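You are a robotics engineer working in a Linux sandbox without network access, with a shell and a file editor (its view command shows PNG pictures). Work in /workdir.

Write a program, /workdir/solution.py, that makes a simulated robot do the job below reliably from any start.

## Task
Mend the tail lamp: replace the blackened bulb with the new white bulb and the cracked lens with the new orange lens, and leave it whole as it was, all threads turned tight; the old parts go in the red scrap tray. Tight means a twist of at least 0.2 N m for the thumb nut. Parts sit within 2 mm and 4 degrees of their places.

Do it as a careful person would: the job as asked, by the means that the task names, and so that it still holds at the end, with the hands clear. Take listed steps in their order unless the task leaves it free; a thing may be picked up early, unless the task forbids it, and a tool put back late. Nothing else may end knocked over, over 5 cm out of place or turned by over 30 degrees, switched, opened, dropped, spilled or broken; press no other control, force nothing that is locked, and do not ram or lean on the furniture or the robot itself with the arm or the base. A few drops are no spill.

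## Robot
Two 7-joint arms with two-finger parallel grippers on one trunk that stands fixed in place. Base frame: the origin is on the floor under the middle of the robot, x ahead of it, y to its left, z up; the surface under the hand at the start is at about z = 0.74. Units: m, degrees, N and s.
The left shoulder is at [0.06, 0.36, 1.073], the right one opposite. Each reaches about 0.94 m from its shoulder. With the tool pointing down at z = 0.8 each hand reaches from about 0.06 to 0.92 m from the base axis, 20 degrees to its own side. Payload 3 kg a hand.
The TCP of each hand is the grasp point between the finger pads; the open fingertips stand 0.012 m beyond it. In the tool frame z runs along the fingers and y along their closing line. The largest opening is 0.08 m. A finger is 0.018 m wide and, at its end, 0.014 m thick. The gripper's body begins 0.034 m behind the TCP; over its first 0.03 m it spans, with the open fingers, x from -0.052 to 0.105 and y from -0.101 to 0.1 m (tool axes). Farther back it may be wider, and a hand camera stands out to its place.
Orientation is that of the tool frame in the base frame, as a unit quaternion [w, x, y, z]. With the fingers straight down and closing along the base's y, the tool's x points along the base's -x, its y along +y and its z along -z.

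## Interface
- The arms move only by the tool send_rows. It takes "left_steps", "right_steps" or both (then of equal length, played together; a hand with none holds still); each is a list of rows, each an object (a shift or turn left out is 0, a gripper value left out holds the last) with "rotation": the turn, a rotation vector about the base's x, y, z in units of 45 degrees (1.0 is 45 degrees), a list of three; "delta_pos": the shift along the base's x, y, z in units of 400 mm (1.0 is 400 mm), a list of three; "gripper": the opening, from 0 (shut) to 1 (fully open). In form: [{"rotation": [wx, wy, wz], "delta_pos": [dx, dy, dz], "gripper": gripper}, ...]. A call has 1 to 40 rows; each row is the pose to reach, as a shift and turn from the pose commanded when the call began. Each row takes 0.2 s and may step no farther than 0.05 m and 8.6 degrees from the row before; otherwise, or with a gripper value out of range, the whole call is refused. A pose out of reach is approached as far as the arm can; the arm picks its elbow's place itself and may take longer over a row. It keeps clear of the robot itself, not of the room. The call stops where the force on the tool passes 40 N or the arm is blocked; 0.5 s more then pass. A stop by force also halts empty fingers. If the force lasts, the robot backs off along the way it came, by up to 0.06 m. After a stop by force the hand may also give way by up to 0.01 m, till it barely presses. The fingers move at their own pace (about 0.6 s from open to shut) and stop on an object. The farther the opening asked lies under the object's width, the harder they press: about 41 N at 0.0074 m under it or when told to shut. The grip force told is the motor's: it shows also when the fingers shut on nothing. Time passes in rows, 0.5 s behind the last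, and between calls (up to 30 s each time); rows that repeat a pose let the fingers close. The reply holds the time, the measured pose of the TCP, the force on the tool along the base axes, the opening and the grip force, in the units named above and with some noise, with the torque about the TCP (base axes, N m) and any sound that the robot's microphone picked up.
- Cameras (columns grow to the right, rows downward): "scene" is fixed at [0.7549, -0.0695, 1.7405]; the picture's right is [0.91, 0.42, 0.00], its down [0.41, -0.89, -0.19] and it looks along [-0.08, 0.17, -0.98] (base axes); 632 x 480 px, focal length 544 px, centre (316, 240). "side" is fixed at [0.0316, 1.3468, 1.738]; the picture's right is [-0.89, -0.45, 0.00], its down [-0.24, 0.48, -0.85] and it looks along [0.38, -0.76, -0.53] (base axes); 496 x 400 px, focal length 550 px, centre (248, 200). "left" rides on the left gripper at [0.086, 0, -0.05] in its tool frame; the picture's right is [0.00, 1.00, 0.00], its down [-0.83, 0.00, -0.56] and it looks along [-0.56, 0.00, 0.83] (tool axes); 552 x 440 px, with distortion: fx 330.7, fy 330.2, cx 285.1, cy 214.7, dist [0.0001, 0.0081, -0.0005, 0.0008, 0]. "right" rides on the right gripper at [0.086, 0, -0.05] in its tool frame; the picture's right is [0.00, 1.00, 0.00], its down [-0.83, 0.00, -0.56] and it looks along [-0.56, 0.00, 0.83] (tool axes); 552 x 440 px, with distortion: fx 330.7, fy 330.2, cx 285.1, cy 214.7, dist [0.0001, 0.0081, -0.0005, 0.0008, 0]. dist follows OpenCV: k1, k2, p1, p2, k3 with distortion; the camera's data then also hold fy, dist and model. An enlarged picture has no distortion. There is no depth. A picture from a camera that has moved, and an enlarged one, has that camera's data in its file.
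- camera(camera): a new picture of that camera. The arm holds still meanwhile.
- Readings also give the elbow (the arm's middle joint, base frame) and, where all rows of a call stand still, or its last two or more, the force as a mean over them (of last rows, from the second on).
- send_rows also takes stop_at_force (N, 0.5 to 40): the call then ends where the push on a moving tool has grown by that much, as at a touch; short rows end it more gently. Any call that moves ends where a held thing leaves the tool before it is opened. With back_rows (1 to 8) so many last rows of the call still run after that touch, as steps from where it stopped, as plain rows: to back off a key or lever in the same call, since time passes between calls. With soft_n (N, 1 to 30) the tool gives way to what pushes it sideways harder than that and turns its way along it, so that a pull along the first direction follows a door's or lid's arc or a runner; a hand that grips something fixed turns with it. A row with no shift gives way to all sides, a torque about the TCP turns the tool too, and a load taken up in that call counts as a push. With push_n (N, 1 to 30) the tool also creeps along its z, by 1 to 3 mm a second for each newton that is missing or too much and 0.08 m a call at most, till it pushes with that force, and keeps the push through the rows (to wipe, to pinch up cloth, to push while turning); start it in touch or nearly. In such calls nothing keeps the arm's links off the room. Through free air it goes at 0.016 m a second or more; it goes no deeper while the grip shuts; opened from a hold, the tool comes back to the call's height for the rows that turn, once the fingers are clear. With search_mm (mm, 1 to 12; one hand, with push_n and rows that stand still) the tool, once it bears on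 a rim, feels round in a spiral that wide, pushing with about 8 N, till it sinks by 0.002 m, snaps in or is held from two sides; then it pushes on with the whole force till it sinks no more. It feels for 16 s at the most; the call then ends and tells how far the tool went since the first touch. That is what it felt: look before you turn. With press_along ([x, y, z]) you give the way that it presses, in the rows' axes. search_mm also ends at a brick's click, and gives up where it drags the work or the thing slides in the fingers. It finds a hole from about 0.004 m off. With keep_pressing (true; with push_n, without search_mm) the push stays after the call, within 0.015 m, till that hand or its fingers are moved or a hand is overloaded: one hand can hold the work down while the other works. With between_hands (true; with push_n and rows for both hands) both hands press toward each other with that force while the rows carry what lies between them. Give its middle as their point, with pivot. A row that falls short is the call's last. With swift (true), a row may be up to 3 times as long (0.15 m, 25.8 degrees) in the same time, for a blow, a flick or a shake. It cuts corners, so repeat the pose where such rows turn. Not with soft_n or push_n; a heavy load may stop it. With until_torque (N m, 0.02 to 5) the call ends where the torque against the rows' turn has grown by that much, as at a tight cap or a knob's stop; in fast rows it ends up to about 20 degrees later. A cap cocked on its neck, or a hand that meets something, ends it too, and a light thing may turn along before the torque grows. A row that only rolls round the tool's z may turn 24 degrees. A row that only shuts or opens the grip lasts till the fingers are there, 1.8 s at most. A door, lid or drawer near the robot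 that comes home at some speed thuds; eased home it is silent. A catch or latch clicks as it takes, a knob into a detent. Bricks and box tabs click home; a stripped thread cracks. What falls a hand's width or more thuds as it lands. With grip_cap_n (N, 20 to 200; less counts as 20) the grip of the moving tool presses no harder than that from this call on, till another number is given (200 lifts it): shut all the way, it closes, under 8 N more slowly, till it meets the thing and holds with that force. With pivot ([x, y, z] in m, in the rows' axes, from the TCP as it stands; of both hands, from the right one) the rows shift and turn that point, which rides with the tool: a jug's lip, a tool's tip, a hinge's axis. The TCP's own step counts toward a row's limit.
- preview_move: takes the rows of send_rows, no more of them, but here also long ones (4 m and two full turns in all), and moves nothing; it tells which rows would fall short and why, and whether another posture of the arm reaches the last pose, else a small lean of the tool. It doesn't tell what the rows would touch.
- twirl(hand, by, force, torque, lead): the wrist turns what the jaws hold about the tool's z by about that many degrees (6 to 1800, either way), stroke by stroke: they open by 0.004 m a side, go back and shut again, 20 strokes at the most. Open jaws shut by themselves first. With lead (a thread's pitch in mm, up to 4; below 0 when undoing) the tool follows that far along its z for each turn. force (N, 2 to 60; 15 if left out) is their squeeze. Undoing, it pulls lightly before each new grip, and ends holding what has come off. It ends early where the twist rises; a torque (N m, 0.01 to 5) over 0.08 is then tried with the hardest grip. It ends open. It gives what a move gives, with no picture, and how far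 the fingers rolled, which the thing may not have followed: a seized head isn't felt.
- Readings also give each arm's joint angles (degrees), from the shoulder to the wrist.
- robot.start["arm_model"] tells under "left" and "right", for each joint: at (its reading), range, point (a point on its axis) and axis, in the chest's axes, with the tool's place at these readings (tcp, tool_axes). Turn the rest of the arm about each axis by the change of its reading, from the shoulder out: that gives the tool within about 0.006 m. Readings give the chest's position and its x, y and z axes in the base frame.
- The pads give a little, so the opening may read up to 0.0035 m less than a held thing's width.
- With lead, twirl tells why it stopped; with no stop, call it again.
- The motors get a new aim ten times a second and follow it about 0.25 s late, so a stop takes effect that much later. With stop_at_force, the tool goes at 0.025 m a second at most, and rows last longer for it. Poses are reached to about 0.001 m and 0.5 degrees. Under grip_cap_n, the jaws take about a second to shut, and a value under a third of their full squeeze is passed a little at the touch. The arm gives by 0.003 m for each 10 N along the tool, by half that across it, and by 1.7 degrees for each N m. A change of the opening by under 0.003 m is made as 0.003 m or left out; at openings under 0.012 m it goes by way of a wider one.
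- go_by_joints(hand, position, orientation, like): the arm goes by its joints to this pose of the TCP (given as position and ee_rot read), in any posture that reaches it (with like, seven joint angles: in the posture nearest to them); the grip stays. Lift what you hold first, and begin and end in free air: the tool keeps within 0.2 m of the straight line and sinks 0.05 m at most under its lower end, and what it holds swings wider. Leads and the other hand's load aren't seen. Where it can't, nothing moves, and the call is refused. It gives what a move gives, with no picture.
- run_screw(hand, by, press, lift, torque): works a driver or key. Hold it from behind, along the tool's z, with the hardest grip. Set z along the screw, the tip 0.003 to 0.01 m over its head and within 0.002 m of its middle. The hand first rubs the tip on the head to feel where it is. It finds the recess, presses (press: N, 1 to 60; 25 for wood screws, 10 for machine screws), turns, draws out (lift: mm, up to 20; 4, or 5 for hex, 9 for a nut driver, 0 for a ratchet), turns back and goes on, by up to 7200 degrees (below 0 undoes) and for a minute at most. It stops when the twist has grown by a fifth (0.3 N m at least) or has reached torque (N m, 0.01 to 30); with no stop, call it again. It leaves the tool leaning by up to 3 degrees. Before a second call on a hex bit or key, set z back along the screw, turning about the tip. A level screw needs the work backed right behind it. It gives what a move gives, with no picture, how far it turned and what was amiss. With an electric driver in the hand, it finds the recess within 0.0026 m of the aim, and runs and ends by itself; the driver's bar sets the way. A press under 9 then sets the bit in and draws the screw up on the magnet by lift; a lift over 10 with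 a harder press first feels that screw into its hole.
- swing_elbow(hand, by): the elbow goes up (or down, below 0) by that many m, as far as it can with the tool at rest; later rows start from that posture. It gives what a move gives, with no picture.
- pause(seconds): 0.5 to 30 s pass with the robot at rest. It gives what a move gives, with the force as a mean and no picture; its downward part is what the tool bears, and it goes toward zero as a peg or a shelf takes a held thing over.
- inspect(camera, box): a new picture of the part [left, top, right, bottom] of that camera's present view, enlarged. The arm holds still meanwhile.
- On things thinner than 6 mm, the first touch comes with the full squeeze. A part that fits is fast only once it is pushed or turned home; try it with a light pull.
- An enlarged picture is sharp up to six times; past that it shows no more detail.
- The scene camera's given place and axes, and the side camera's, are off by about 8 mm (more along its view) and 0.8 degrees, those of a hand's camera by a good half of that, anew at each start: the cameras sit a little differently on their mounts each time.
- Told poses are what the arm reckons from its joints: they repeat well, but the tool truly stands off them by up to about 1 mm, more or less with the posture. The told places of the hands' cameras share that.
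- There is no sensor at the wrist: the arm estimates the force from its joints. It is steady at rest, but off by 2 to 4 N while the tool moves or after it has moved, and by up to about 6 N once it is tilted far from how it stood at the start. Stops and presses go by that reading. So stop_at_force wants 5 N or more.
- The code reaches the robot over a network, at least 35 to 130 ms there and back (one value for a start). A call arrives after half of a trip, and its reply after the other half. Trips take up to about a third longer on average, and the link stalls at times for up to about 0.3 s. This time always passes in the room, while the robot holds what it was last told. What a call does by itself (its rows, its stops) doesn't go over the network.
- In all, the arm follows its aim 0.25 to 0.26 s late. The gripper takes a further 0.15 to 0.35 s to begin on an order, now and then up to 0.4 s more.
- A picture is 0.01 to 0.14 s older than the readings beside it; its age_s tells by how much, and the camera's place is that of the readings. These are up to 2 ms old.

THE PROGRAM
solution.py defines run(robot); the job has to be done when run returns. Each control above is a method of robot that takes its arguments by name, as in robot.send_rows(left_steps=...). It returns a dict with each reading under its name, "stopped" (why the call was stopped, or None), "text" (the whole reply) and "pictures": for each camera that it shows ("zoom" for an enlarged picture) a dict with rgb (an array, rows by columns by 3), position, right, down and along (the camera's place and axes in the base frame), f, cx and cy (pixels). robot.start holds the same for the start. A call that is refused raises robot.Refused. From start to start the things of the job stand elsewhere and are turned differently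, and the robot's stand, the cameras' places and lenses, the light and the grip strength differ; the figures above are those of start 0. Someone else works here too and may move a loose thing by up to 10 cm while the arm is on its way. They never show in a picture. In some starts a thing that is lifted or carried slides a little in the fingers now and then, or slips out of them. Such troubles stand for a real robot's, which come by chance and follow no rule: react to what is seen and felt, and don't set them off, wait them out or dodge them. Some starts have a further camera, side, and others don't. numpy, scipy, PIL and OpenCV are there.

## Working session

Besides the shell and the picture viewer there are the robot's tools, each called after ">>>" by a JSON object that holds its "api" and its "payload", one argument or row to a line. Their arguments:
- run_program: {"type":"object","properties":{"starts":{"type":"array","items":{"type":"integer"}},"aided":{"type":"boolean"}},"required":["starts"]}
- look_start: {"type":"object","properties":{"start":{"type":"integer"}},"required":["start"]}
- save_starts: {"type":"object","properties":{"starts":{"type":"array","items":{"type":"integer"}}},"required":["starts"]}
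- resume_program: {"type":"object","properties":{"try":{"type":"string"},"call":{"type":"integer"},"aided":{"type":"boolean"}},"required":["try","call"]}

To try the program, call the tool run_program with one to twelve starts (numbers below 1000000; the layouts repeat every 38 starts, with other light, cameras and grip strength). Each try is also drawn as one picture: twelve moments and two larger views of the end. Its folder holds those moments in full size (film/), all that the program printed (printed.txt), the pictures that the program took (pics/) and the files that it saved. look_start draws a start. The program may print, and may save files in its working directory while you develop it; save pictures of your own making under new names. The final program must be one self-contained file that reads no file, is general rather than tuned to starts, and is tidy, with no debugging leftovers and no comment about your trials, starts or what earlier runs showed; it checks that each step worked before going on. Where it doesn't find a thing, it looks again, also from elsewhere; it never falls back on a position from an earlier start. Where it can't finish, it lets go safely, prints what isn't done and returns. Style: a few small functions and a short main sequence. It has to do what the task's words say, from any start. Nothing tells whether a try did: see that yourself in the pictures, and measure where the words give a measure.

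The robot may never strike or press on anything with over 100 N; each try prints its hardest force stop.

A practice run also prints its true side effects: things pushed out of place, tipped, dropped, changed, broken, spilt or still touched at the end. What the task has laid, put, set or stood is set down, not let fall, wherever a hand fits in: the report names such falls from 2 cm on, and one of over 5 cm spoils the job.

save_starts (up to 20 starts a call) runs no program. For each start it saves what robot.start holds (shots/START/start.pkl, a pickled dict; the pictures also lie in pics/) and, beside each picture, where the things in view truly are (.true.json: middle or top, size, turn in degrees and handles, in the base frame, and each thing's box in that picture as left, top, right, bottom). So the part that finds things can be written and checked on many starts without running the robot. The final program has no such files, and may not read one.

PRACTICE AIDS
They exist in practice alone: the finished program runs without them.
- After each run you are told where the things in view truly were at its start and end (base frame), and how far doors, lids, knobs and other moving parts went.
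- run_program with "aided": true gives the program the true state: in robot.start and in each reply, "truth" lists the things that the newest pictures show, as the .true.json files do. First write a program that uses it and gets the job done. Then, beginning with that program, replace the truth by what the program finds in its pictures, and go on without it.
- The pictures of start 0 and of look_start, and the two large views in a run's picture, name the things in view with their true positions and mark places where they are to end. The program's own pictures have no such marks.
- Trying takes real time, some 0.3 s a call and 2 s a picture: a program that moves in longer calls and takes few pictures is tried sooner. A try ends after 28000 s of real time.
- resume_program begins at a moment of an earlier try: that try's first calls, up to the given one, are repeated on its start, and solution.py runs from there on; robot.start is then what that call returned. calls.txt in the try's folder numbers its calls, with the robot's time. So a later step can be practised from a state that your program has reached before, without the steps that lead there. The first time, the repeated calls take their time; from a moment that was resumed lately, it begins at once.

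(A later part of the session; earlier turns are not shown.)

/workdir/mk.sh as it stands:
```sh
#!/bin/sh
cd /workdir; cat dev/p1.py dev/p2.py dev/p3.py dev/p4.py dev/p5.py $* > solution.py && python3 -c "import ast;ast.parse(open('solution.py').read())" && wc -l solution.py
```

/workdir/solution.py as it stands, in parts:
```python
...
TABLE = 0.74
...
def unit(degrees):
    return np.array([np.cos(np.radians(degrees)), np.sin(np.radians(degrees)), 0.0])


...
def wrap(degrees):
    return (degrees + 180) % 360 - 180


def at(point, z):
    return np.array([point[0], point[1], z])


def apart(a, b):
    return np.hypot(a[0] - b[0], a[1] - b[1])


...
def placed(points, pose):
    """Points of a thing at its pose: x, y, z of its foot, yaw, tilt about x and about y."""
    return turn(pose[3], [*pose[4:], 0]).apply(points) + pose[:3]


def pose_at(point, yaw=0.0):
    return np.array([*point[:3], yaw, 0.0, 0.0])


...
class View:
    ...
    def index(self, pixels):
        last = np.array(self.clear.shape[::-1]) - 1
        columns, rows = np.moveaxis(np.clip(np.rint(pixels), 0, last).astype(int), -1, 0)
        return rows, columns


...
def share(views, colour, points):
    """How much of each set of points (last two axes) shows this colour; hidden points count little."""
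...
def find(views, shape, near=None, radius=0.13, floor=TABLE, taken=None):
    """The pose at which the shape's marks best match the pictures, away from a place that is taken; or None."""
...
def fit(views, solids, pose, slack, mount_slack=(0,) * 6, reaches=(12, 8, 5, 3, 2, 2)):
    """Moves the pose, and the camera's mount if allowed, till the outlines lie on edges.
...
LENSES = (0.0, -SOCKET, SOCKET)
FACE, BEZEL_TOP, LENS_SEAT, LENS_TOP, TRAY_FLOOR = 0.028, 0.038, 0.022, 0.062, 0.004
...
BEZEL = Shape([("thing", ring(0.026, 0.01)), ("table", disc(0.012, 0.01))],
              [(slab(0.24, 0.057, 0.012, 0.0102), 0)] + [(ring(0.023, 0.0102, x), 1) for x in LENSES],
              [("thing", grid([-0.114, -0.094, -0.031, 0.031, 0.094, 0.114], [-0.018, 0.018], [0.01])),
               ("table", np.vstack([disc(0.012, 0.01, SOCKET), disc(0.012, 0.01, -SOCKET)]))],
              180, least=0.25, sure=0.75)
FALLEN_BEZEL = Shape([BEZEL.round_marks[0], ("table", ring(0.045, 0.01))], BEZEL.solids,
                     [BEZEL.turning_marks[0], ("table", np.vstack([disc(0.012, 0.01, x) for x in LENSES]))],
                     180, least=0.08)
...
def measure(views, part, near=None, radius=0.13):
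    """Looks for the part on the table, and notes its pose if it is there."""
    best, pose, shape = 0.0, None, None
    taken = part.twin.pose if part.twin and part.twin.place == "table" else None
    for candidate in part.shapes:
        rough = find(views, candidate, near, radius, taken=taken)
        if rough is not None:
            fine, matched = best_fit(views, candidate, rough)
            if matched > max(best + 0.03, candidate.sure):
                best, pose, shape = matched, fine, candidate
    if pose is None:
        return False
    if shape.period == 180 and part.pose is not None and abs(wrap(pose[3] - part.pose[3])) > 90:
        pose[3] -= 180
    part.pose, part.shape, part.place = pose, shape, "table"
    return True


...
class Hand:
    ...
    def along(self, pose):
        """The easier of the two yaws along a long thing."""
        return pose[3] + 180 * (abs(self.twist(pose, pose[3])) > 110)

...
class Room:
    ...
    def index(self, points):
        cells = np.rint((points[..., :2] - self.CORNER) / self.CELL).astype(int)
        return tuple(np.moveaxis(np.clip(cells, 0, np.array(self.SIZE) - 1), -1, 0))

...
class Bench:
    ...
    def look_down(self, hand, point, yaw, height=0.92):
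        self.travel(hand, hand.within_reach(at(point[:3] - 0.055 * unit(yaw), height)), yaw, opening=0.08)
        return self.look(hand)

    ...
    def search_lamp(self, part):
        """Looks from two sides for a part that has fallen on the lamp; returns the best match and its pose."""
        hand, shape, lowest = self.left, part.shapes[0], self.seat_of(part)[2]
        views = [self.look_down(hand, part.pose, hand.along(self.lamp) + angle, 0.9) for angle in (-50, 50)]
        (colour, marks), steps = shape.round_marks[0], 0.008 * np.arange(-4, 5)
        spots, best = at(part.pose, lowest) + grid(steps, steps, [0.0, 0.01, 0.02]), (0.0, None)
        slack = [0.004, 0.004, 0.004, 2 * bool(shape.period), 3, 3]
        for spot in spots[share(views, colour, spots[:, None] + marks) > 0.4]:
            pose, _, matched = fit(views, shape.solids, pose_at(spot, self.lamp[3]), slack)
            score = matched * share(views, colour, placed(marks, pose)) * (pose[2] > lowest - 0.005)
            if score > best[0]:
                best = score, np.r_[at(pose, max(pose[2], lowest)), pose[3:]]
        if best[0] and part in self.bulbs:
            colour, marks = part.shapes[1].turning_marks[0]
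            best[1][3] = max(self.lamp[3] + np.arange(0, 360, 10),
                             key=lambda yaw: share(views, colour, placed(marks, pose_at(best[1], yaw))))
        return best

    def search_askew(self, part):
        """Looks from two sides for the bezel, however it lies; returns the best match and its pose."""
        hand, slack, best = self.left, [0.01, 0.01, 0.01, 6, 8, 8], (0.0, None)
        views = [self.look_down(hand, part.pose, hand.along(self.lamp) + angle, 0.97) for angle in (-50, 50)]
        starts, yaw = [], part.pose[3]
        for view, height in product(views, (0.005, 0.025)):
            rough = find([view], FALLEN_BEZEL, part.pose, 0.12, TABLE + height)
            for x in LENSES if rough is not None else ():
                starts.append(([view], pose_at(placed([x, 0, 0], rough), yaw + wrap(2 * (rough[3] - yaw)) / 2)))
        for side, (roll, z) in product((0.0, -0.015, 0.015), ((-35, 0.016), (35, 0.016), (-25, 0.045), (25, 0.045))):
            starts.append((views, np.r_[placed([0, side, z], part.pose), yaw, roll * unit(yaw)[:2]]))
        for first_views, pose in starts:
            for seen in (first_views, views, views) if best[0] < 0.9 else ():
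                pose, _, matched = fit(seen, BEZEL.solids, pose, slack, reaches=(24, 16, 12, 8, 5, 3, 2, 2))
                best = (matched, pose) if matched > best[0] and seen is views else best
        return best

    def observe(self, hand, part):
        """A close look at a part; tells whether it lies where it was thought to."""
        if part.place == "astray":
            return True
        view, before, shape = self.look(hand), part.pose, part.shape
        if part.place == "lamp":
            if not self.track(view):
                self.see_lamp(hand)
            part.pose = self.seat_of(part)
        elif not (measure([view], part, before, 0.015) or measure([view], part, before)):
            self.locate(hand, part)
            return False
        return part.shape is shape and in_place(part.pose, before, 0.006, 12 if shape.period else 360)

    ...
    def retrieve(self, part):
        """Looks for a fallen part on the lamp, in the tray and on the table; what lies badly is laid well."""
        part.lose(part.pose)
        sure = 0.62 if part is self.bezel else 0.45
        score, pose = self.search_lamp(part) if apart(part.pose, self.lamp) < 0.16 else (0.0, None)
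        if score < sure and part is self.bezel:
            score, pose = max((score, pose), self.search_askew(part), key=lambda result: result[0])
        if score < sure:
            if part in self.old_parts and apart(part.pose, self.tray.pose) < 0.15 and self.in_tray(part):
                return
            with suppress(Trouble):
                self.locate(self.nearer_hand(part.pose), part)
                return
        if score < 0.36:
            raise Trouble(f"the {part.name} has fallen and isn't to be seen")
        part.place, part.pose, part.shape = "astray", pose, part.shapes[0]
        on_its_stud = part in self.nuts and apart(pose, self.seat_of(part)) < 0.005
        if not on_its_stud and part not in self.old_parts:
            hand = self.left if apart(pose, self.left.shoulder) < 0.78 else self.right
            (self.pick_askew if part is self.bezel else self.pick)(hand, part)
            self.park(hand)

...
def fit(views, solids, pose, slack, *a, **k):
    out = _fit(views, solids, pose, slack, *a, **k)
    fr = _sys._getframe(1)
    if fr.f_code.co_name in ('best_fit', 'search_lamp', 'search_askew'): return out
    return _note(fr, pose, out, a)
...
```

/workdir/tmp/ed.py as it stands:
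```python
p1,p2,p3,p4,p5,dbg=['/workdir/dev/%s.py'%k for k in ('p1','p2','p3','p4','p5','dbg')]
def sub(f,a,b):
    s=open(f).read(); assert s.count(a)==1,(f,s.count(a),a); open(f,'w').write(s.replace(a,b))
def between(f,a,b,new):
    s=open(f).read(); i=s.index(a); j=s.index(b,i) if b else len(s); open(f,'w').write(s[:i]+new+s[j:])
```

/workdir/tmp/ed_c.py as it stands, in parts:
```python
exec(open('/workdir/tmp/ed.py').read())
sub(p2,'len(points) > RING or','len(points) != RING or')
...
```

```bash
cd /workdir && python3 - <<'E'
exec(open('/workdir/tmp/ed.py').read())
sub(p4,'''        sure = 0.62 if part is self.bezel else 0.45
        score, pose = self.search_lamp(part) if apart(part.pose, self.lamp) < 0.16 else (0.0, None)
        if score < sure and part is self.bezel:
            score, pose = max((score, pose), self.search_askew(part), key=lambda result: result[0])
        if score < sure:
''','''        search, least, sure = (self.search_askew, 0.62, 0.62) if part is self.bezel else (self.search_lamp, 0.36, 0.45)
        score, pose = search(part)
        if score < sure:
''')
sub(p4,"        if score < 0.36:\n","        if score < least:\n")
sub(p4,'''        """Looks from two sides for a part that has fallen on the lamp; returns the best match and its pose."""
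''','''        """Looks from two sides for a round part that has fallen on the lamp; returns the best match and its pose."""
        if apart(part.pose, self.lamp) > 0.16:
            return 0.0, None
''')
sub(p4,'''        slack = [0.004, 0.004, 0.004, 2 * bool(shape.period), 3, 3]
        for spot in spots[share(views, colour, spots[:, None] + marks) > 0.4]:
            pose, _, matched = fit(views, shape.solids, pose_at(spot, self.lamp[3]), slack)
''','''        for spot in spots[share(views, colour, spots[:, None] + marks) > 0.4]:
            pose, _, matched = fit(views, shape.solids, pose_at(spot, self.lamp[3]), [0.004, 0.004, 0.004, 0, 3, 3])
''')
# tidy: starts in a function of their own
import re
s=open(p4).read()
a=s.index('    def search_askew(self, part):'); b=s.index('    def observe(self, hand, part):')
s=s[:a]+'''    def landings(self, views, last):
        """Where the fallen bezel may lie, each with the pictures to fit it by first: as seen, or leaning on a thing."""
        for view, height in product(views, (0.005, 0.025)):
            rough = find([view], FALLEN_BEZEL, last, 0.12, TABLE + height)
            for x in LENSES if rough is not None else ():
                yield [view], pose_at(placed([x, 0, 0], rough), either_way(rough[3], last[3]))
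        lamp = pose_at(self.lamp, either_way(self.lamp[3], last[3]))
        on_lamp = [(lamp, 0.0, FACE, 0), *((lamp, -0.0003 * roll, 0.047, roll) for roll in range(-45, 46, 15))]
        for foot, side, z, roll in [*on_lamp, *product([last], (0.0, -0.015, 0.015), (0.016, 0.055), (0, -35, 35))]:
            yield views, np.r_[placed([0, side, z], foot), foot[3], roll * unit(foot[3])[:2]]

    def search_askew(self, part):
        """Looks from two sides for the bezel, however it lies; returns the best match and its pose."""
        hand, slack, best = self.left, [0.01, 0.01, 0.01, 6, 8, 8], (0.0, None)
        views = [self.look_down(hand, part.pose, hand.along(self.lamp) + angle, 0.97) for angle in (-50, 50)]
        for first_views, pose in self.landings(views, part.pose):
            for seen in (first_views, views, views):
                pose, _, matched = fit(seen, BEZEL.solids, pose, slack, reaches=(24, 16, 12, 8, 5, 3, 2, 2))
                best = (matched, pose) if matched > best[0] and seen is views else best
            if best[0] > 0.9:
                break
        return best

'''+s[b:]
open(p4,'w').write(s)
sub(p1,'''def at(point, z):''','''def either_way(yaw, near):
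    """This yaw or its opposite, whichever lies nearer."""
    return near + wrap(2 * (yaw - near)) / 2


def at(point, z):''')
sub(p3,'''    if shape.period == 180 and part.pose is not None and abs(wrap(pose[3] - part.pose[3])) > 90:
        pose[3] -= 180
''','''    if shape.period == 180 and part.pose is not None:
        pose[3] = either_way(pose[3], part.pose[3])
''')
E
OMP_NUM_THREADS=1 OPENBLAS_NUM_THREADS=1 python3 tmp/t_all.py 050 051 052 > tmp/all.txt; wc -l tmp/all.txt; awk '$5<0.86 || $7>4.5' tmp/all.txt; ./mk.sh; awk 'length>120' solution.py; python3 -m pyflakes solution.py 2>&1 | head
```

```text
82 tmp/all.txt
051_start2281 286 lamp score 0.73 err 1.3 tilt 0 true 0 z 0.773  10.3s
051_start2284 133 lamp score 0.75 err 1.6 tilt 0 true 0 z 0.773  10.7s
051_start2306 145 lamp score 0.74 err 1.7 tilt 0 true 0 z 0.773  10.8s
051_start2314 125 lamp score 0.75 err 2.0 tilt 0 true 0 z 0.773  10.4s
052_start2306 146 lamp score 0.73 err 1.6 tilt 0 true 0 z 0.773  10.4s
1543 solution.py
python3.13: No module named pyflakes
```

>>> {"api": "run_program", "payload": {
  "starts": [3002,3005,3008,3011,3014,3017,3020,3023,3026,3029,3032,3035]
}}

```text
start 3002: the program ran to its end; ended at 956 s after 444 calls; force stops 0; side effects: none; picture: runs/053_start3002/film.png
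truly, at the start (base frame, m): tail lamp body middle [0.711, 0.13, 0.766], turned -76.0 degrees; orange lens middle [0.578, 0.418, 0.76], turned 21.0 degrees; red lens middle [0.711, 0.13, 0.782], turned -76.0 degrees; white lens middle [0.726, 0.07, 0.782], turned -76.0 degrees; chrome bezel middle [0.711, 0.13, 0.773], turned -76.0 degrees; white bulb middle [0.54, 0.19, 0.751], turned -178.0 degrees; thumb nut middle [0.685, 0.233, 0.786], turned -76.0 degrees; thumb nut middle [0.737, 0.027, 0.786], turned -76.0 degrees; cracked lens middle [0.696, 0.19, 0.782], turned -76.0 degrees; red scrap tray inside top [0.72, -0.155, 0.744], turned -90.0 degrees; red scrap tray middle [0.72, -0.155, 0.755], turned -90.0 degrees; drilled block middle [0.74, 0.435, 0.749], turned -90.0 degrees; tail lamp leaflet middle [0.919, 0.065, 0.873], turned -86.0 degrees
truly, at the end (base frame, m): tail lamp body middle [0.655, 0.089, 0.766], turned -66.0 degrees; orange lens middle [0.578, 0.418, 0.76], turned 21.0 degrees; red lens middle [0.656, 0.089, 0.782], turned -65.0 degrees; white lens middle [0.681, 0.032, 0.782], turned -65.0 degrees; chrome bezel middle [0.66, 0.369, 0.745], turned 89.0 degrees; white bulb middle [0.606, 0.545, 0.751], turned 151.0 degrees; thumb nut middle [0.586, 0.28, 0.747], turned -88.0 degrees; thumb nut middle [0.569, -0.037, 0.747], turned -55.0 degrees; blackened bulb middle [0.63, 0.145, 0.768], turned -66.0 degrees; cracked lens middle [0.628, -0.036, 0.764], turned 154.0 degrees; red scrap tray inside top [0.72, -0.155, 0.744], turned -90.0 degrees; drilled block middle [0.74, 0.435, 0.749], turned -90.0 degrees
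Trying to take off the bezel: the bezel slipped out of the fingers
Trying to scrap the cracked lens: the cracked lens slipped out of the fingers
Trying to scrap the cracked lens: the fingers didn't close on the cracked lens
Trying to scrap the cracked lens: the fingers didn't close on the cracked lens
Trying to scrap the cracked lens: the fingers didn't close on the cracked lens
Trying to scrap the cracked lens: the fingers didn't close on the cracked lens
Trying to scrap the cracked lens: the fingers didn't close on the cracked lens
Trying to scrap the cracked lens: the fingers didn't close on the cracked lens
Not done: scrap the cracked lens; loosen the blackened bulb; scrap the blackened bulb; fit the new bulb; fit the new lens; put the bezel back; screw a thumb nut tight; screw a thumb nut tight; put the lamp back

start 3005: the program ran to its end; ended at 1078 s after 504 calls; force stops 0; side effects: none; picture: runs/053_start3005/film.png
truly, at the start (base frame, m): tail lamp body middle [0.631, 0.15, 0.766], turned -152.0 degrees; orange lens middle [0.744, 0.328, 0.76], turned 5.0 degrees; red lens middle [0.631, 0.15, 0.782], turned -152.0 degrees; white lens middle [0.576, 0.122, 0.782], turned -152.0 degrees; chrome bezel middle [0.631, 0.15, 0.773], turned -152.0 degrees; white bulb middle [0.534, 0.477, 0.751], turned -25.0 degrees; thumb nut middle [0.725, 0.199, 0.786], turned -152.0 degrees; thumb nut middle [0.537, 0.101, 0.786], turned -152.0 degrees; cracked lens middle [0.686, 0.179, 0.782], turned -152.0 degrees; red scrap tray inside top [0.62, -0.105, 0.744], turned -90.0 degrees; red scrap tray middle [0.62, -0.105, 0.755], turned -90.0 degrees; drilled block middle [0.64, 0.485, 0.749], turned -90.0 degrees; tail lamp leaflet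 middle [0.908, 0.174, 0.873], turned -84.0 degrees
truly, at the end (base frame, m): tail lamp body middle [0.631, 0.149, 0.766], turned -152.0 degrees; orange lens middle [0.687, 0.178, 0.782], turned -98.0 degrees; red lens middle [0.631, 0.149, 0.782], turned -152.0 degrees; white lens middle [0.577, 0.12, 0.782], turned -152.0 degrees; chrome bezel middle [0.632, 0.149, 0.773], turned -152.0 degrees; white bulb middle [0.686, 0.178, 0.768], turned -68.0 degrees; thumb nut middle [0.725, 0.199, 0.786], turned 145.0 degrees; thumb nut middle [0.538, 0.099, 0.786], turned 171.0 degrees; blackened bulb middle [0.612, -0.061, 0.766], turned -89.0 degrees; cracked lens middle [0.62, -0.12, 0.764], turned 0.0 degrees; red scrap tray inside top [0.62, -0.105, 0.744], turned -90.0 degrees; drilled block middle [0.64, 0.485, 0.749], turned -90.0 degrees; spanner middle [0.667, -0.684, 0.964], turned -86.0 degrees
Trying to take off the bezel: the bezel slipped out of the fingers
The tail lamp is mended.

start 3008: the program ran to its end; ended at 1065 s after 509 calls; force stops 1, the hardest at 40 N; side effects: none; picture: runs/053_start3008/film.png
truly, at the start (base frame, m): tail lamp body middle [0.764, 0.05, 0.766], turned -129.0 degrees; orange lens middle [0.686, 0.327, 0.76], turned -125.0 degrees; red lens middle [0.764, 0.05, 0.782], turned -129.0 degrees; white lens middle [0.725, 0.002, 0.782], turned -129.0 degrees; chrome bezel middle [0.764, 0.05, 0.773], turned -129.0 degrees; white bulb middle [0.64, 0.228, 0.751], turned -173.0 degrees; thumb nut middle [0.83, 0.133, 0.786], turned -129.0 degrees; thumb nut middle [0.697, -0.032, 0.786], turned -129.0 degrees; cracked lens middle [0.803, 0.099, 0.782], turned -129.0 degrees; red scrap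 tray inside top [0.77, -0.205, 0.744], turned -90.0 degrees; red scrap tray middle [0.77, -0.205, 0.755], turned -90.0 degrees; drilled block middle [0.79, 0.385, 0.749], turned -90.0 degrees
truly, at the end (base frame, m): tail lamp body middle [0.762, 0.049, 0.766], turned -129.0 degrees; orange lens middle [0.801, 0.097, 0.782], turned -140.0 degrees; red lens middle [0.761, 0.049, 0.782], turned -131.0 degrees; white lens middle [0.723, 0.001, 0.782], turned -130.0 degrees; chrome bezel middle [0.761, 0.049, 0.773], turned -129.0 degrees; white bulb middle [0.8, 0.097, 0.768], turned -142.0 degrees; thumb nut middle [0.828, 0.132, 0.786], turned 87.0 degrees; thumb nut middle [0.695, -0.034, 0.786], turned -180.0 degrees; blackened bulb middle [0.778, -0.16, 0.766], turned -93.0 degrees; cracked lens middle [0.77, -0.219, 0.764], turned 0.0 degrees; red scrap tray inside top [0.77, -0.205, 0.744], turned -90.0 degrees
Trying to fit the new lens: the new lens slipped out of the fingers
Trying to fit the new lens: the right hand was stopped: stopped in row 1 (left hand): the held thing left the tool; the commanded pose is now the measured one
Trying to fit the new lens: the right hand was stopped: stopped in row 1 (left hand): the force on the tool passed its limit at 40 N (the readings are from after the stop); the commanded pose is now the measured one
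The tail lamp is mended.

start 3011: the program ran to its end; ended at 1043 s after 508 calls; force stops 1, the hardest at 40 N; side effects: none; picture: runs/053_start3011/film.png
truly, at the start (base frame, m): tail lamp body middle [0.639, 0.144, 0.766], turned -83.0 degrees; orange lens middle [0.492, 0.248, 0.76], turned -142.0 degrees; red lens middle [0.639, 0.144, 0.782], turned -83.0 degrees; white lens middle [0.647, 0.082, 0.782], turned -83.0 degrees; chrome bezel middle [0.639, 0.144, 0.773], turned -83.0 degrees; white bulb middle [0.753, 0.231, 0.751], turned 73.0 degrees; thumb nut middle [0.625, 0.249, 0.786], turned -83.0 degrees; thumb nut middle [0.652, 0.039, 0.786], turned -83.0 degrees; cracked lens middle [0.631, 0.205, 0.782], turned -83.0 degrees; red scrap tray inside top [0.67, -0.155, 0.744], turned -90.0 degrees; red scrap tray middle [0.67, -0.155, 0.755], turned -90.0 degrees; drilled block middle [0.69, 0.435, 0.749], turned -90.0 degrees
truly, at the end (base frame, m): tail lamp body middle [0.638, 0.14, 0.766], turned -83.0 degrees; orange lens middle [0.631, 0.201, 0.782], turned -171.0 degrees; red lens middle [0.638, 0.14, 0.782], turned -84.0 degrees; white lens middle [0.645, 0.078, 0.782], turned -84.0 degrees; chrome bezel middle [0.637, 0.139, 0.773], turned -84.0 degrees; white bulb middle [0.631, 0.201, 0.768], turned 179.0 degrees; thumb nut middle [0.626, 0.245, 0.786], turned 159.0 degrees; thumb nut middle [0.65, 0.034, 0.786], turned -123.0 degrees; blackened bulb middle [0.66, -0.109, 0.766], turned -89.0 degrees; cracked lens middle [0.671, -0.17, 0.764], turned 0.0 degrees; red scrap tray inside top [0.67, -0.155, 0.744], turned -90.0 degrees; drilled block middle [0.69, 0.435, 0.749], turned -90.0 degrees
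Trying to fit the new lens: the left hand was stopped: stopped in row 1 (left hand): the force on the tool passed its limit at 40 N (the readings are from after the stop); the commanded pose is now the measured one
The tail lamp is mended.

start 3014: the program ran to its end; ended at 1075 s after 483 calls; force stops 0; side effects: none; picture: runs/053_start3014/film.png
truly, at the start (base frame, m): tail lamp body middle [0.766, 0.123, 0.766], turned -106.0 degrees; orange lens middle [0.612, 0.244, 0.76], turned 151.0 degrees; red lens middle [0.766, 0.123, 0.782], turned -106.0 degrees; white lens middle [0.749, 0.063, 0.782], turned -106.0 degrees; chrome bezel middle [0.766, 0.123, 0.773], turned -106.0 degrees; white bulb middle [0.567, 0.153, 0.751], turned -133.0 degrees; thumb nut middle [0.796, 0.225, 0.786], turned -106.0 degrees; thumb nut middle [0.737, 0.021, 0.786], turned -106.0 degrees; cracked lens middle [0.784, 0.182, 0.782], turned -106.0 degrees; red scrap tray inside top [0.72, -0.205, 0.744], turned -90.0 degrees; red scrap tray middle [0.72, -0.205, 0.755], turned -90.0 degrees; drilled block middle [0.74, 0.385, 0.749], turned -90.0 degrees
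truly, at the end (base frame, m): tail lamp body middle [0.765, 0.122, 0.766], turned -106.0 degrees; orange lens middle [0.782, 0.182, 0.782], turned 151.0 degrees; red lens middle [0.765, 0.122, 0.782], turned -105.0 degrees; white lens middle [0.748, 0.063, 0.782], turned -105.0 degrees; chrome bezel middle [0.765, 0.123, 0.773], turned -107.0 degrees; white bulb middle [0.782, 0.182, 0.768], turned -150.0 degrees; thumb nut middle [0.794, 0.224, 0.786], turned 124.0 degrees; thumb nut middle [0.735, 0.02, 0.786], turned -155.0 degrees; blackened bulb middle [0.702, -0.168, 0.766], turned -108.0 degrees; cracked lens middle [0.722, -0.219, 0.764], turned 1.0 degrees; red scrap tray inside top [0.72, -0.205, 0.744], turned -90.0 degrees; drilled block middle [0.74, 0.385, 0.749], turned -90.0 degrees
The tail lamp is mended.

start 3017: the program ran to its end; ended at 1103 s after 519 calls; force stops 0; side effects: none; picture: runs/053_start3017/film.png
truly, at the start (base frame, m): tail lamp body middle [0.713, 0.055, 0.766], turned -26.0 degrees; orange lens middle [0.735, 0.2, 0.76], turned 34.0 degrees; red lens middle [0.713, 0.055, 0.782], turned -26.0 degrees; white lens middle [0.769, 0.028, 0.782], turned -26.0 degrees; chrome bezel middle [0.713, 0.055, 0.773], turned -26.0 degrees; white bulb middle [0.926, 0.311, 0.751], turned 107.0 degrees; thumb nut middle [0.618, 0.101, 0.786], turned -26.0 degrees; thumb nut middle [0.809, 0.008, 0.786], turned -26.0 degrees; cracked lens middle [0.657, 0.082, 0.782], turned -26.0 degrees; red scrap tray inside top [0.77, -0.155, 0.744], turned -90.0 degrees; red scrap tray middle [0.77, -0.155, 0.755], turned -90.0 degrees
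truly, at the end (base frame, m): tail lamp body middle [0.71, 0.054, 0.766], turned -27.0 degrees; orange lens middle [0.655, 0.082, 0.782], turned 120.0 degrees; red lens middle [0.71, 0.054, 0.782], turned -27.0 degrees; white lens middle [0.765, 0.026, 0.782], turned -29.0 degrees; chrome bezel middle [0.71, 0.054, 0.773], turned -27.0 degrees; white bulb middle [0.655, 0.083, 0.768], turned -21.0 degrees; thumb nut middle [0.616, 0.103, 0.786], turned -164.0 degrees; thumb nut middle [0.804, 0.006, 0.786], turned 62.0 degrees; blackened bulb middle [0.761, -0.117, 0.766], turned -91.0 degrees; cracked lens middle [0.77, -0.169, 0.764], turned 0.0 degrees; red scrap tray inside top [0.77, -0.155, 0.744], turned -90.0 degrees
Trying to fit the new bulb: the hand doesn't reach the place for the new bulb
The tail lamp is mended.

start 3020: the program ran to its end; ended at 1104 s after 516 calls; force stops 0; side effects: none; picture: runs/053_start3020/film.png
truly, at the start (base frame, m): tail lamp body middle [0.706, 0.232, 0.766], turned -152.0 degrees; orange lens middle [0.945, 0.364, 0.76], turned 135.0 degrees; red lens middle [0.706, 0.232, 0.782], turned -152.0 degrees; white lens middle [0.651, 0.203, 0.782], turned -152.0 degrees; chrome bezel middle [0.706, 0.232, 0.773], turned -152.0 degrees; white bulb middle [0.659, 0.5, 0.751], turned -69.0 degrees; thumb nut middle [0.8, 0.281, 0.786], turned -152.0 degrees; thumb nut middle [0.612, 0.183, 0.786], turned -152.0 degrees; cracked lens middle [0.761, 0.261, 0.782], turned -152.0 degrees; red scrap tray inside top [0.77, -0.105, 0.744], turned -90.0 degrees; red scrap tray middle [0.77, -0.105, 0.755], turned -90.0 degrees
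truly, at the end (base frame, m): tail lamp body middle [0.707, 0.231, 0.766], turned -151.0 degrees; orange lens middle [0.762, 0.26, 0.782], turned 135.0 degrees; red lens middle [0.707, 0.231, 0.782], turned -144.0 degrees; white lens middle [0.653, 0.201, 0.782], turned -150.0 degrees; chrome bezel middle [0.707, 0.231, 0.773], turned -152.0 degrees; white bulb middle [0.762, 0.261, 0.768], turned 179.0 degrees; thumb nut middle [0.8, 0.282, 0.786], turned 62.0 degrees; thumb nut middle [0.614, 0.18, 0.786], turned 109.0 degrees; blackened bulb middle [0.762, -0.068, 0.766], turned -90.0 degrees; cracked lens middle [0.772, -0.12, 0.764], turned 0.0 degrees; red scrap tray inside top [0.77, -0.105, 0.744], turned -90.0 degrees
Trying to fit the new lens: the hand doesn't reach the new lens
The tail lamp is mended.

start 3023: the program ran to its end; ended at 1163 s after 578 calls; force stops 0; side effects: none; picture: runs/053_start3023/film.png
truly, at the start (base frame, m): tail lamp body middle [0.751, 0.0, 0.766], turned -136.0 degrees; orange lens middle [0.611, 0.2, 0.76], turned 108.0 degrees; red lens middle [0.751, 0.0, 0.782], turned -136.0 degrees; white lens middle [0.706, -0.043, 0.782], turned -136.0 degrees; chrome bezel middle [0.751, 0.0, 0.773], turned -136.0 degrees; white bulb middle [0.747, 0.149, 0.751], turned -125.0 degrees; thumb nut middle [0.827, 0.074, 0.786], turned -136.0 degrees; thumb nut middle [0.674, -0.073, 0.786], turned -136.0 degrees; cracked lens middle [0.795, 0.043, 0.782], turned -136.0 degrees; red scrap tray inside top [0.72, -0.255, 0.744], turned -90.0 degrees; red scrap tray middle [0.72, -0.255, 0.755], turned -90.0 degrees
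truly, at the end (base frame, m): tail lamp body middle [0.751, 0.001, 0.766], turned -136.0 degrees; orange lens middle [0.794, 0.045, 0.782], turned 87.0 degrees; red lens middle [0.75, 0.0, 0.782], turned -136.0 degrees; white lens middle [0.706, -0.043, 0.782], turned -135.0 degrees; chrome bezel middle [0.75, 0.001, 0.773], turned -136.0 degrees; white bulb middle [0.795, 0.044, 0.768], turned -171.0 degrees; thumb nut middle [0.826, 0.075, 0.786], turned 130.0 degrees; thumb nut middle [0.675, -0.074, 0.786], turned 179.0 degrees; blackened bulb middle [0.727, -0.3, 0.766], turned -90.0 degrees; cracked lens middle [0.719, -0.24, 0.764], turned 1.0 degrees; red scrap tray inside top [0.72, -0.255, 0.744], turned -90.0 degrees
Trying to screw a thumb nut tight: the thumb nut doesn't find its stud
Trying to screw a thumb nut tight: the thumb nut slipped out of the fingers
The tail lamp is mended.

start 3026: the program ran to its end; ended at 1070 s after 498 calls; force stops 0; side effects: none; picture: runs/053_start3026/film.png
truly, at the start (base frame, m): tail lamp body middle [0.742, -0.057, 0.766], turned -89.0 degrees; orange lens middle [0.652, 0.222, 0.76], turned 116.0 degrees; red lens middle [0.742, -0.057, 0.782], turned -89.0 degrees; white lens middle [0.744, -0.118, 0.782], turned -89.0 degrees; chrome bezel middle [0.742, -0.057, 0.773], turned -89.0 degrees; white bulb middle [0.738, 0.162, 0.751], turned -11.0 degrees; thumb nut middle [0.74, 0.049, 0.786], turned -89.0 degrees; thumb nut middle [0.745, -0.162, 0.786], turned -89.0 degrees; cracked lens middle [0.741, 0.005, 0.782], turned -89.0 degrees; red scrap tray inside top [0.77, -0.305, 0.744], turned -90.0 degrees; drilled block middle [0.79, 0.285, 0.749], turned -90.0 degrees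; tail lamp leaflet middle [1.011, 0.051, 0.873], turned -92.0 degrees; red scrap tray middle [0.77, -0.305, 0.755], turned -90.0 degrees
truly, at the end (base frame, m): tail lamp body middle [0.741, -0.057, 0.766], turned -89.0 degrees; orange lens middle [0.739, 0.005, 0.782], turned 140.0 degrees; red lens middle [0.74, -0.057, 0.782], turned -89.0 degrees; white lens middle [0.741, -0.119, 0.782], turned -89.0 degrees; chrome bezel middle [0.74, -0.057, 0.773], turned -89.0 degrees; white bulb middle [0.74, 0.005, 0.768], turned -125.0 degrees; thumb nut middle [0.739, 0.049, 0.786], turned 108.0 degrees; thumb nut middle [0.742, -0.163, 0.786], turned -124.0 degrees; blackened bulb middle [0.778, -0.343, 0.766], turned -90.0 degrees; cracked lens middle [0.771, -0.289, 0.764], turned 0.0 degrees; red scrap tray inside top [0.77, -0.305, 0.744], turned -90.0 degrees
The tail lamp is mended.

start 3029: the program ran to its end; ended at 1028 s after 477 calls; force stops 0; side effects: none; picture: runs/053_start3029/film.png
truly, at the start (base frame, m): tail lamp body middle [0.74, 0.034, 0.766], turned -111.0 degrees; orange lens middle [0.874, 0.206, 0.76], turned 154.0 degrees; red lens middle [0.74, 0.033, 0.782], turned -111.0 degrees; white lens middle [0.718, -0.025, 0.782], turned -111.0 degrees; chrome bezel middle [0.74, 0.033, 0.773], turned -111.0 degrees; white bulb middle [0.7, 0.268, 0.751], turned 24.0 degrees; thumb nut middle [0.777, 0.133, 0.786], turned -111.0 degrees; thumb nut middle [0.703, -0.066, 0.786], turned -111.0 degrees; cracked lens middle [0.762, 0.092, 0.782], turned -111.0 degrees; red scrap tray inside top [0.82, -0.205, 0.744], turned -90.0 degrees; red scrap tray middle [0.82, -0.205, 0.755], turned -90.0 degrees
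truly, at the end (base frame, m): tail lamp body middle [0.738, 0.033, 0.766], turned -111.0 degrees; orange lens middle [0.759, 0.091, 0.782], turned 149.0 degrees; red lens middle [0.737, 0.032, 0.782], turned -111.0 degrees; white lens middle [0.716, -0.026, 0.782], turned -111.0 degrees; chrome bezel middle [0.737, 0.033, 0.773], turned -111.0 degrees; white bulb middle [0.76, 0.091, 0.768], turned -154.0 degrees; thumb nut middle [0.775, 0.132, 0.786], turned 129.0 degrees; thumb nut middle [0.7, -0.067, 0.786], turned -133.0 degrees; blackened bulb middle [0.793, -0.242, 0.766], turned -90.0 degrees; cracked lens middle [0.819, -0.196, 0.764], turned -179.0 degrees; red scrap tray inside top [0.818, -0.206, 0.744], turned -91.0 degrees
The tail lamp is mended.

start 3032: the program ran to its end; ended at 1040 s after 481 calls; force stops 0; side effects: none; picture: runs/053_start3032/film.png
truly, at the start (base frame, m): tail lamp body middle [0.775, 0.119, 0.766], turned -55.0 degrees; orange lens middle [0.616, 0.217, 0.76], turned 158.0 degrees; red lens middle [0.775, 0.12, 0.782], turned -55.0 degrees; white lens middle [0.811, 0.068, 0.782], turned -55.0 degrees; chrome bezel middle [0.775, 0.12, 0.773], turned -55.0 degrees; white bulb middle [0.697, 0.323, 0.751], turned 52.0 degrees; thumb nut middle [0.715, 0.207, 0.786], turned -55.0 degrees; thumb nut middle [0.836, 0.032, 0.786], turned -55.0 degrees; cracked lens middle [0.74, 0.171, 0.782], turned -55.0 degrees; red scrap tray inside top [0.77, -0.155, 0.744], turned -90.0 degrees; red scrap tray middle [0.77, -0.155, 0.755], turned -90.0 degrees; drilled block middle [0.79, 0.435, 0.749], turned -90.0 degrees
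truly, at the end (base frame, m): tail lamp body middle [0.775, 0.12, 0.766], turned -55.0 degrees; orange lens middle [0.74, 0.171, 0.782], turned 146.0 degrees; red lens middle [0.775, 0.12, 0.782], turned -56.0 degrees; white lens middle [0.811, 0.069, 0.782], turned -56.0 degrees; chrome bezel middle [0.775, 0.12, 0.773], turned -56.0 degrees; white bulb middle [0.74, 0.171, 0.768], turned -109.0 degrees; thumb nut middle [0.715, 0.207, 0.786], turned 180.0 degrees; thumb nut middle [0.835, 0.032, 0.786], turned -56.0 degrees; blackened bulb middle [0.761, -0.111, 0.766], turned -92.0 degrees; cracked lens middle [0.77, -0.171, 0.764], turned 0.0 degrees; red scrap tray inside top [0.77, -0.155, 0.744], turned -90.0 degrees
The tail lamp is mended.

start 3035: the program ran to its end; ended at 1029 s after 484 calls; force stops 0; side effects: none; picture: runs/053_start3035/film.png
truly, at the start (base frame, m): tail lamp body middle [0.738, 0.133, 0.766], turned -105.0 degrees; orange lens middle [0.605, 0.497, 0.76], turned 123.0 degrees; red lens middle [0.738, 0.133, 0.782], turned -105.0 degrees; white lens middle [0.722, 0.073, 0.782], turned -105.0 degrees; chrome bezel middle [0.738, 0.133, 0.773], turned -105.0 degrees; white bulb middle [0.605, 0.336, 0.751], turned -138.0 degrees; thumb nut middle [0.766, 0.235, 0.786], turned -105.0 degrees; thumb nut middle [0.711, 0.03, 0.786], turned -105.0 degrees; cracked lens middle [0.755, 0.192, 0.782], turned -105.0 degrees; red scrap tray inside top [0.72, -0.105, 0.744], turned -90.0 degrees; red scrap tray middle [0.72, -0.105, 0.755], turned -90.0 degrees
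truly, at the end (base frame, m): tail lamp body middle [0.739, 0.132, 0.766], turned -105.0 degrees; orange lens middle [0.755, 0.191, 0.782], turned 124.0 degrees; red lens middle [0.739, 0.131, 0.782], turned -105.0 degrees; white lens middle [0.723, 0.072, 0.782], turned -105.0 degrees; chrome bezel middle [0.739, 0.132, 0.773], turned -105.0 degrees; white bulb middle [0.755, 0.192, 0.768], turned -149.0 degrees; thumb nut middle [0.766, 0.234, 0.786], turned 136.0 degrees; thumb nut middle [0.712, 0.029, 0.786], turned -138.0 degrees; blackened bulb middle [0.729, -0.069, 0.766], turned -88.0 degrees; cracked lens middle [0.72, -0.122, 0.764], turned 0.0 degrees; red scrap tray inside top [0.72, -0.105, 0.744], turned -90.0 degrees
The tail lamp is mended.
```

```bash
cd /workdir && cp solution.py clean_v2.py && ls runs/053_start3011 && head -5 runs/053_start3011/calls.txt | cut -c1-300; grep -n "40 N\|limit" runs/053_start3011/calls.txt runs/053_start3008/calls.txt | cut -c1-300; ls runs/053_start3002/pics | tail -30
```

```text
calls.txt
film
film.png
pics
printed.txt
solution.py
1 1.0 s send_rows
2 3.2 s send_rows
3 4.3 s go_by_joints
4 6.5 s send_rows
5 6.6 s camera
432_right.json
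432_right.png
435_right.json
435_right.png
437_right.json
437_right.png
439_right.json
439_right.png
455_left.json
455_left.png
457_left.json
457_left.png
463_right.json
463_right.png
465_right.json
465_right.png
467_right.json
467_right.png
470_right.json
470_right.png
472_right.json
472_right.png
474_right.json
474_right.png
476_right.json
476_right.png
479_right.json
479_right.png
482_right.json
482_right.png
```

View /workdir/runs/053_start3002/film.png

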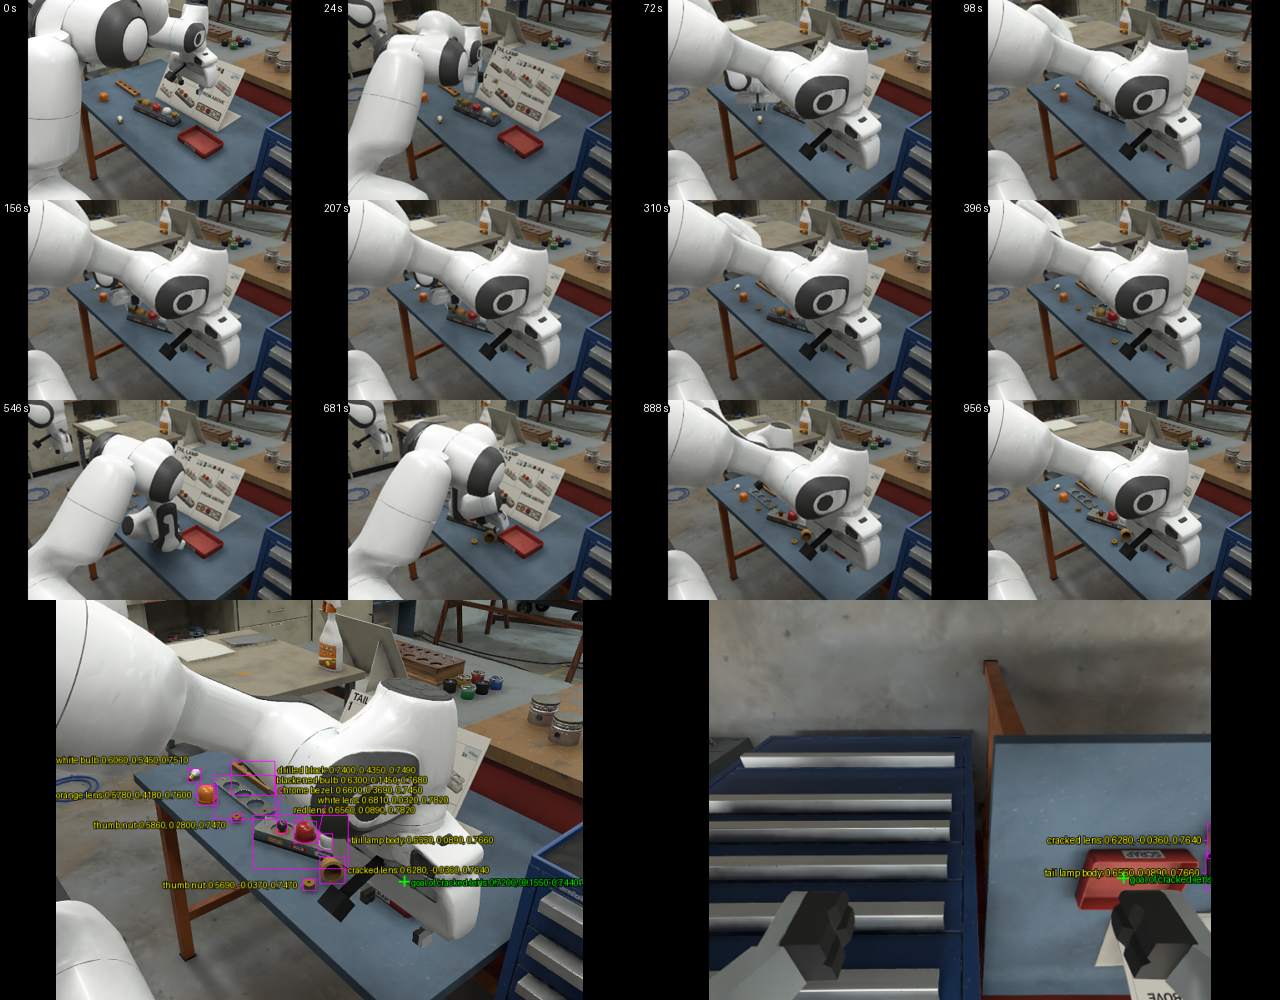

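```bash
cd /workdir && ls runs/053_start3002/pics/*.png | awk -F/ '{print $NF}' | tr '\n' ' ' | cut -c1-2500; python3 - <<'E'
import glob,cv2,numpy as np
fs=sorted(glob.glob('/workdir/runs/053_start3002/pics/*_right.png'))
fs=[f for f in fs if int(f.split('/')[-1][:3])>200]
sel=fs[:12]
ims=[]
for f in sel:
    im=cv2.imread(f); cv2.putText(im,f.split('/')[-1],(5,20),0,0.6,(0,255,255),2); ims.append(im)
im=np.vstack([np.hstack(ims[k:k+4]) for k in range(0,12,4)])
cv2.imwrite('/workdir/tmp/s.png',cv2.resize(im,None,fx=0.8,fy=0.8,interpolation=cv2.INTER_AREA))
E
```

```text
000_left.png 000_right.png 000_scene.png 000_side.png 005_left.png 007_left.png 009_left.png 015_right.png 017_right.png 020_right.png 022_right.png 025_right.png 027_right.png 035_left.png 037_left.png 040_left.png 042_left.png 046_left.png 064_left.png 066_left.png 079_left.png 081_left.png 084_left.png 120_left.png 122_left.png 156_left.png 158_left.png 173_left.png 175_left.png 195_right.png 197_right.png 199_right.png 217_left.png 219_left.png 224_right.png 226_right.png 230_left.png 232_left.png 234_left.png 238_right.png 241_right.png 243_right.png 245_right.png 248_right.png 251_right.png 255_right.png 258_right.png 261_right.png 264_right.png 281_left.png 283_left.png 289_right.png 291_right.png 293_right.png 296_right.png 299_right.png 302_right.png 305_right.png 309_right.png 312_right.png 329_left.png 331_left.png 336_right.png 338_right.png 340_right.png 343_right.png 346_right.png 349_right.png 351_right.png 353_right.png 355_right.png 372_left.png 374_left.png 379_right.png 381_right.png 383_right.png 386_right.png 388_right.png 391_right.png 393_right.png 395_right.png 397_right.png 414_left.png 416_left.png 421_right.png 423_right.png 425_right.png 428_right.png 430_right.png 432_right.png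 435_right.png 437_right.png 439_right.png 455_left.png 457_left.png 463_right.png 465_right.png 467_right.png 470_right.png 472_right.png 474_right.png 476_right.png 479_right.png 482_right.png 
```

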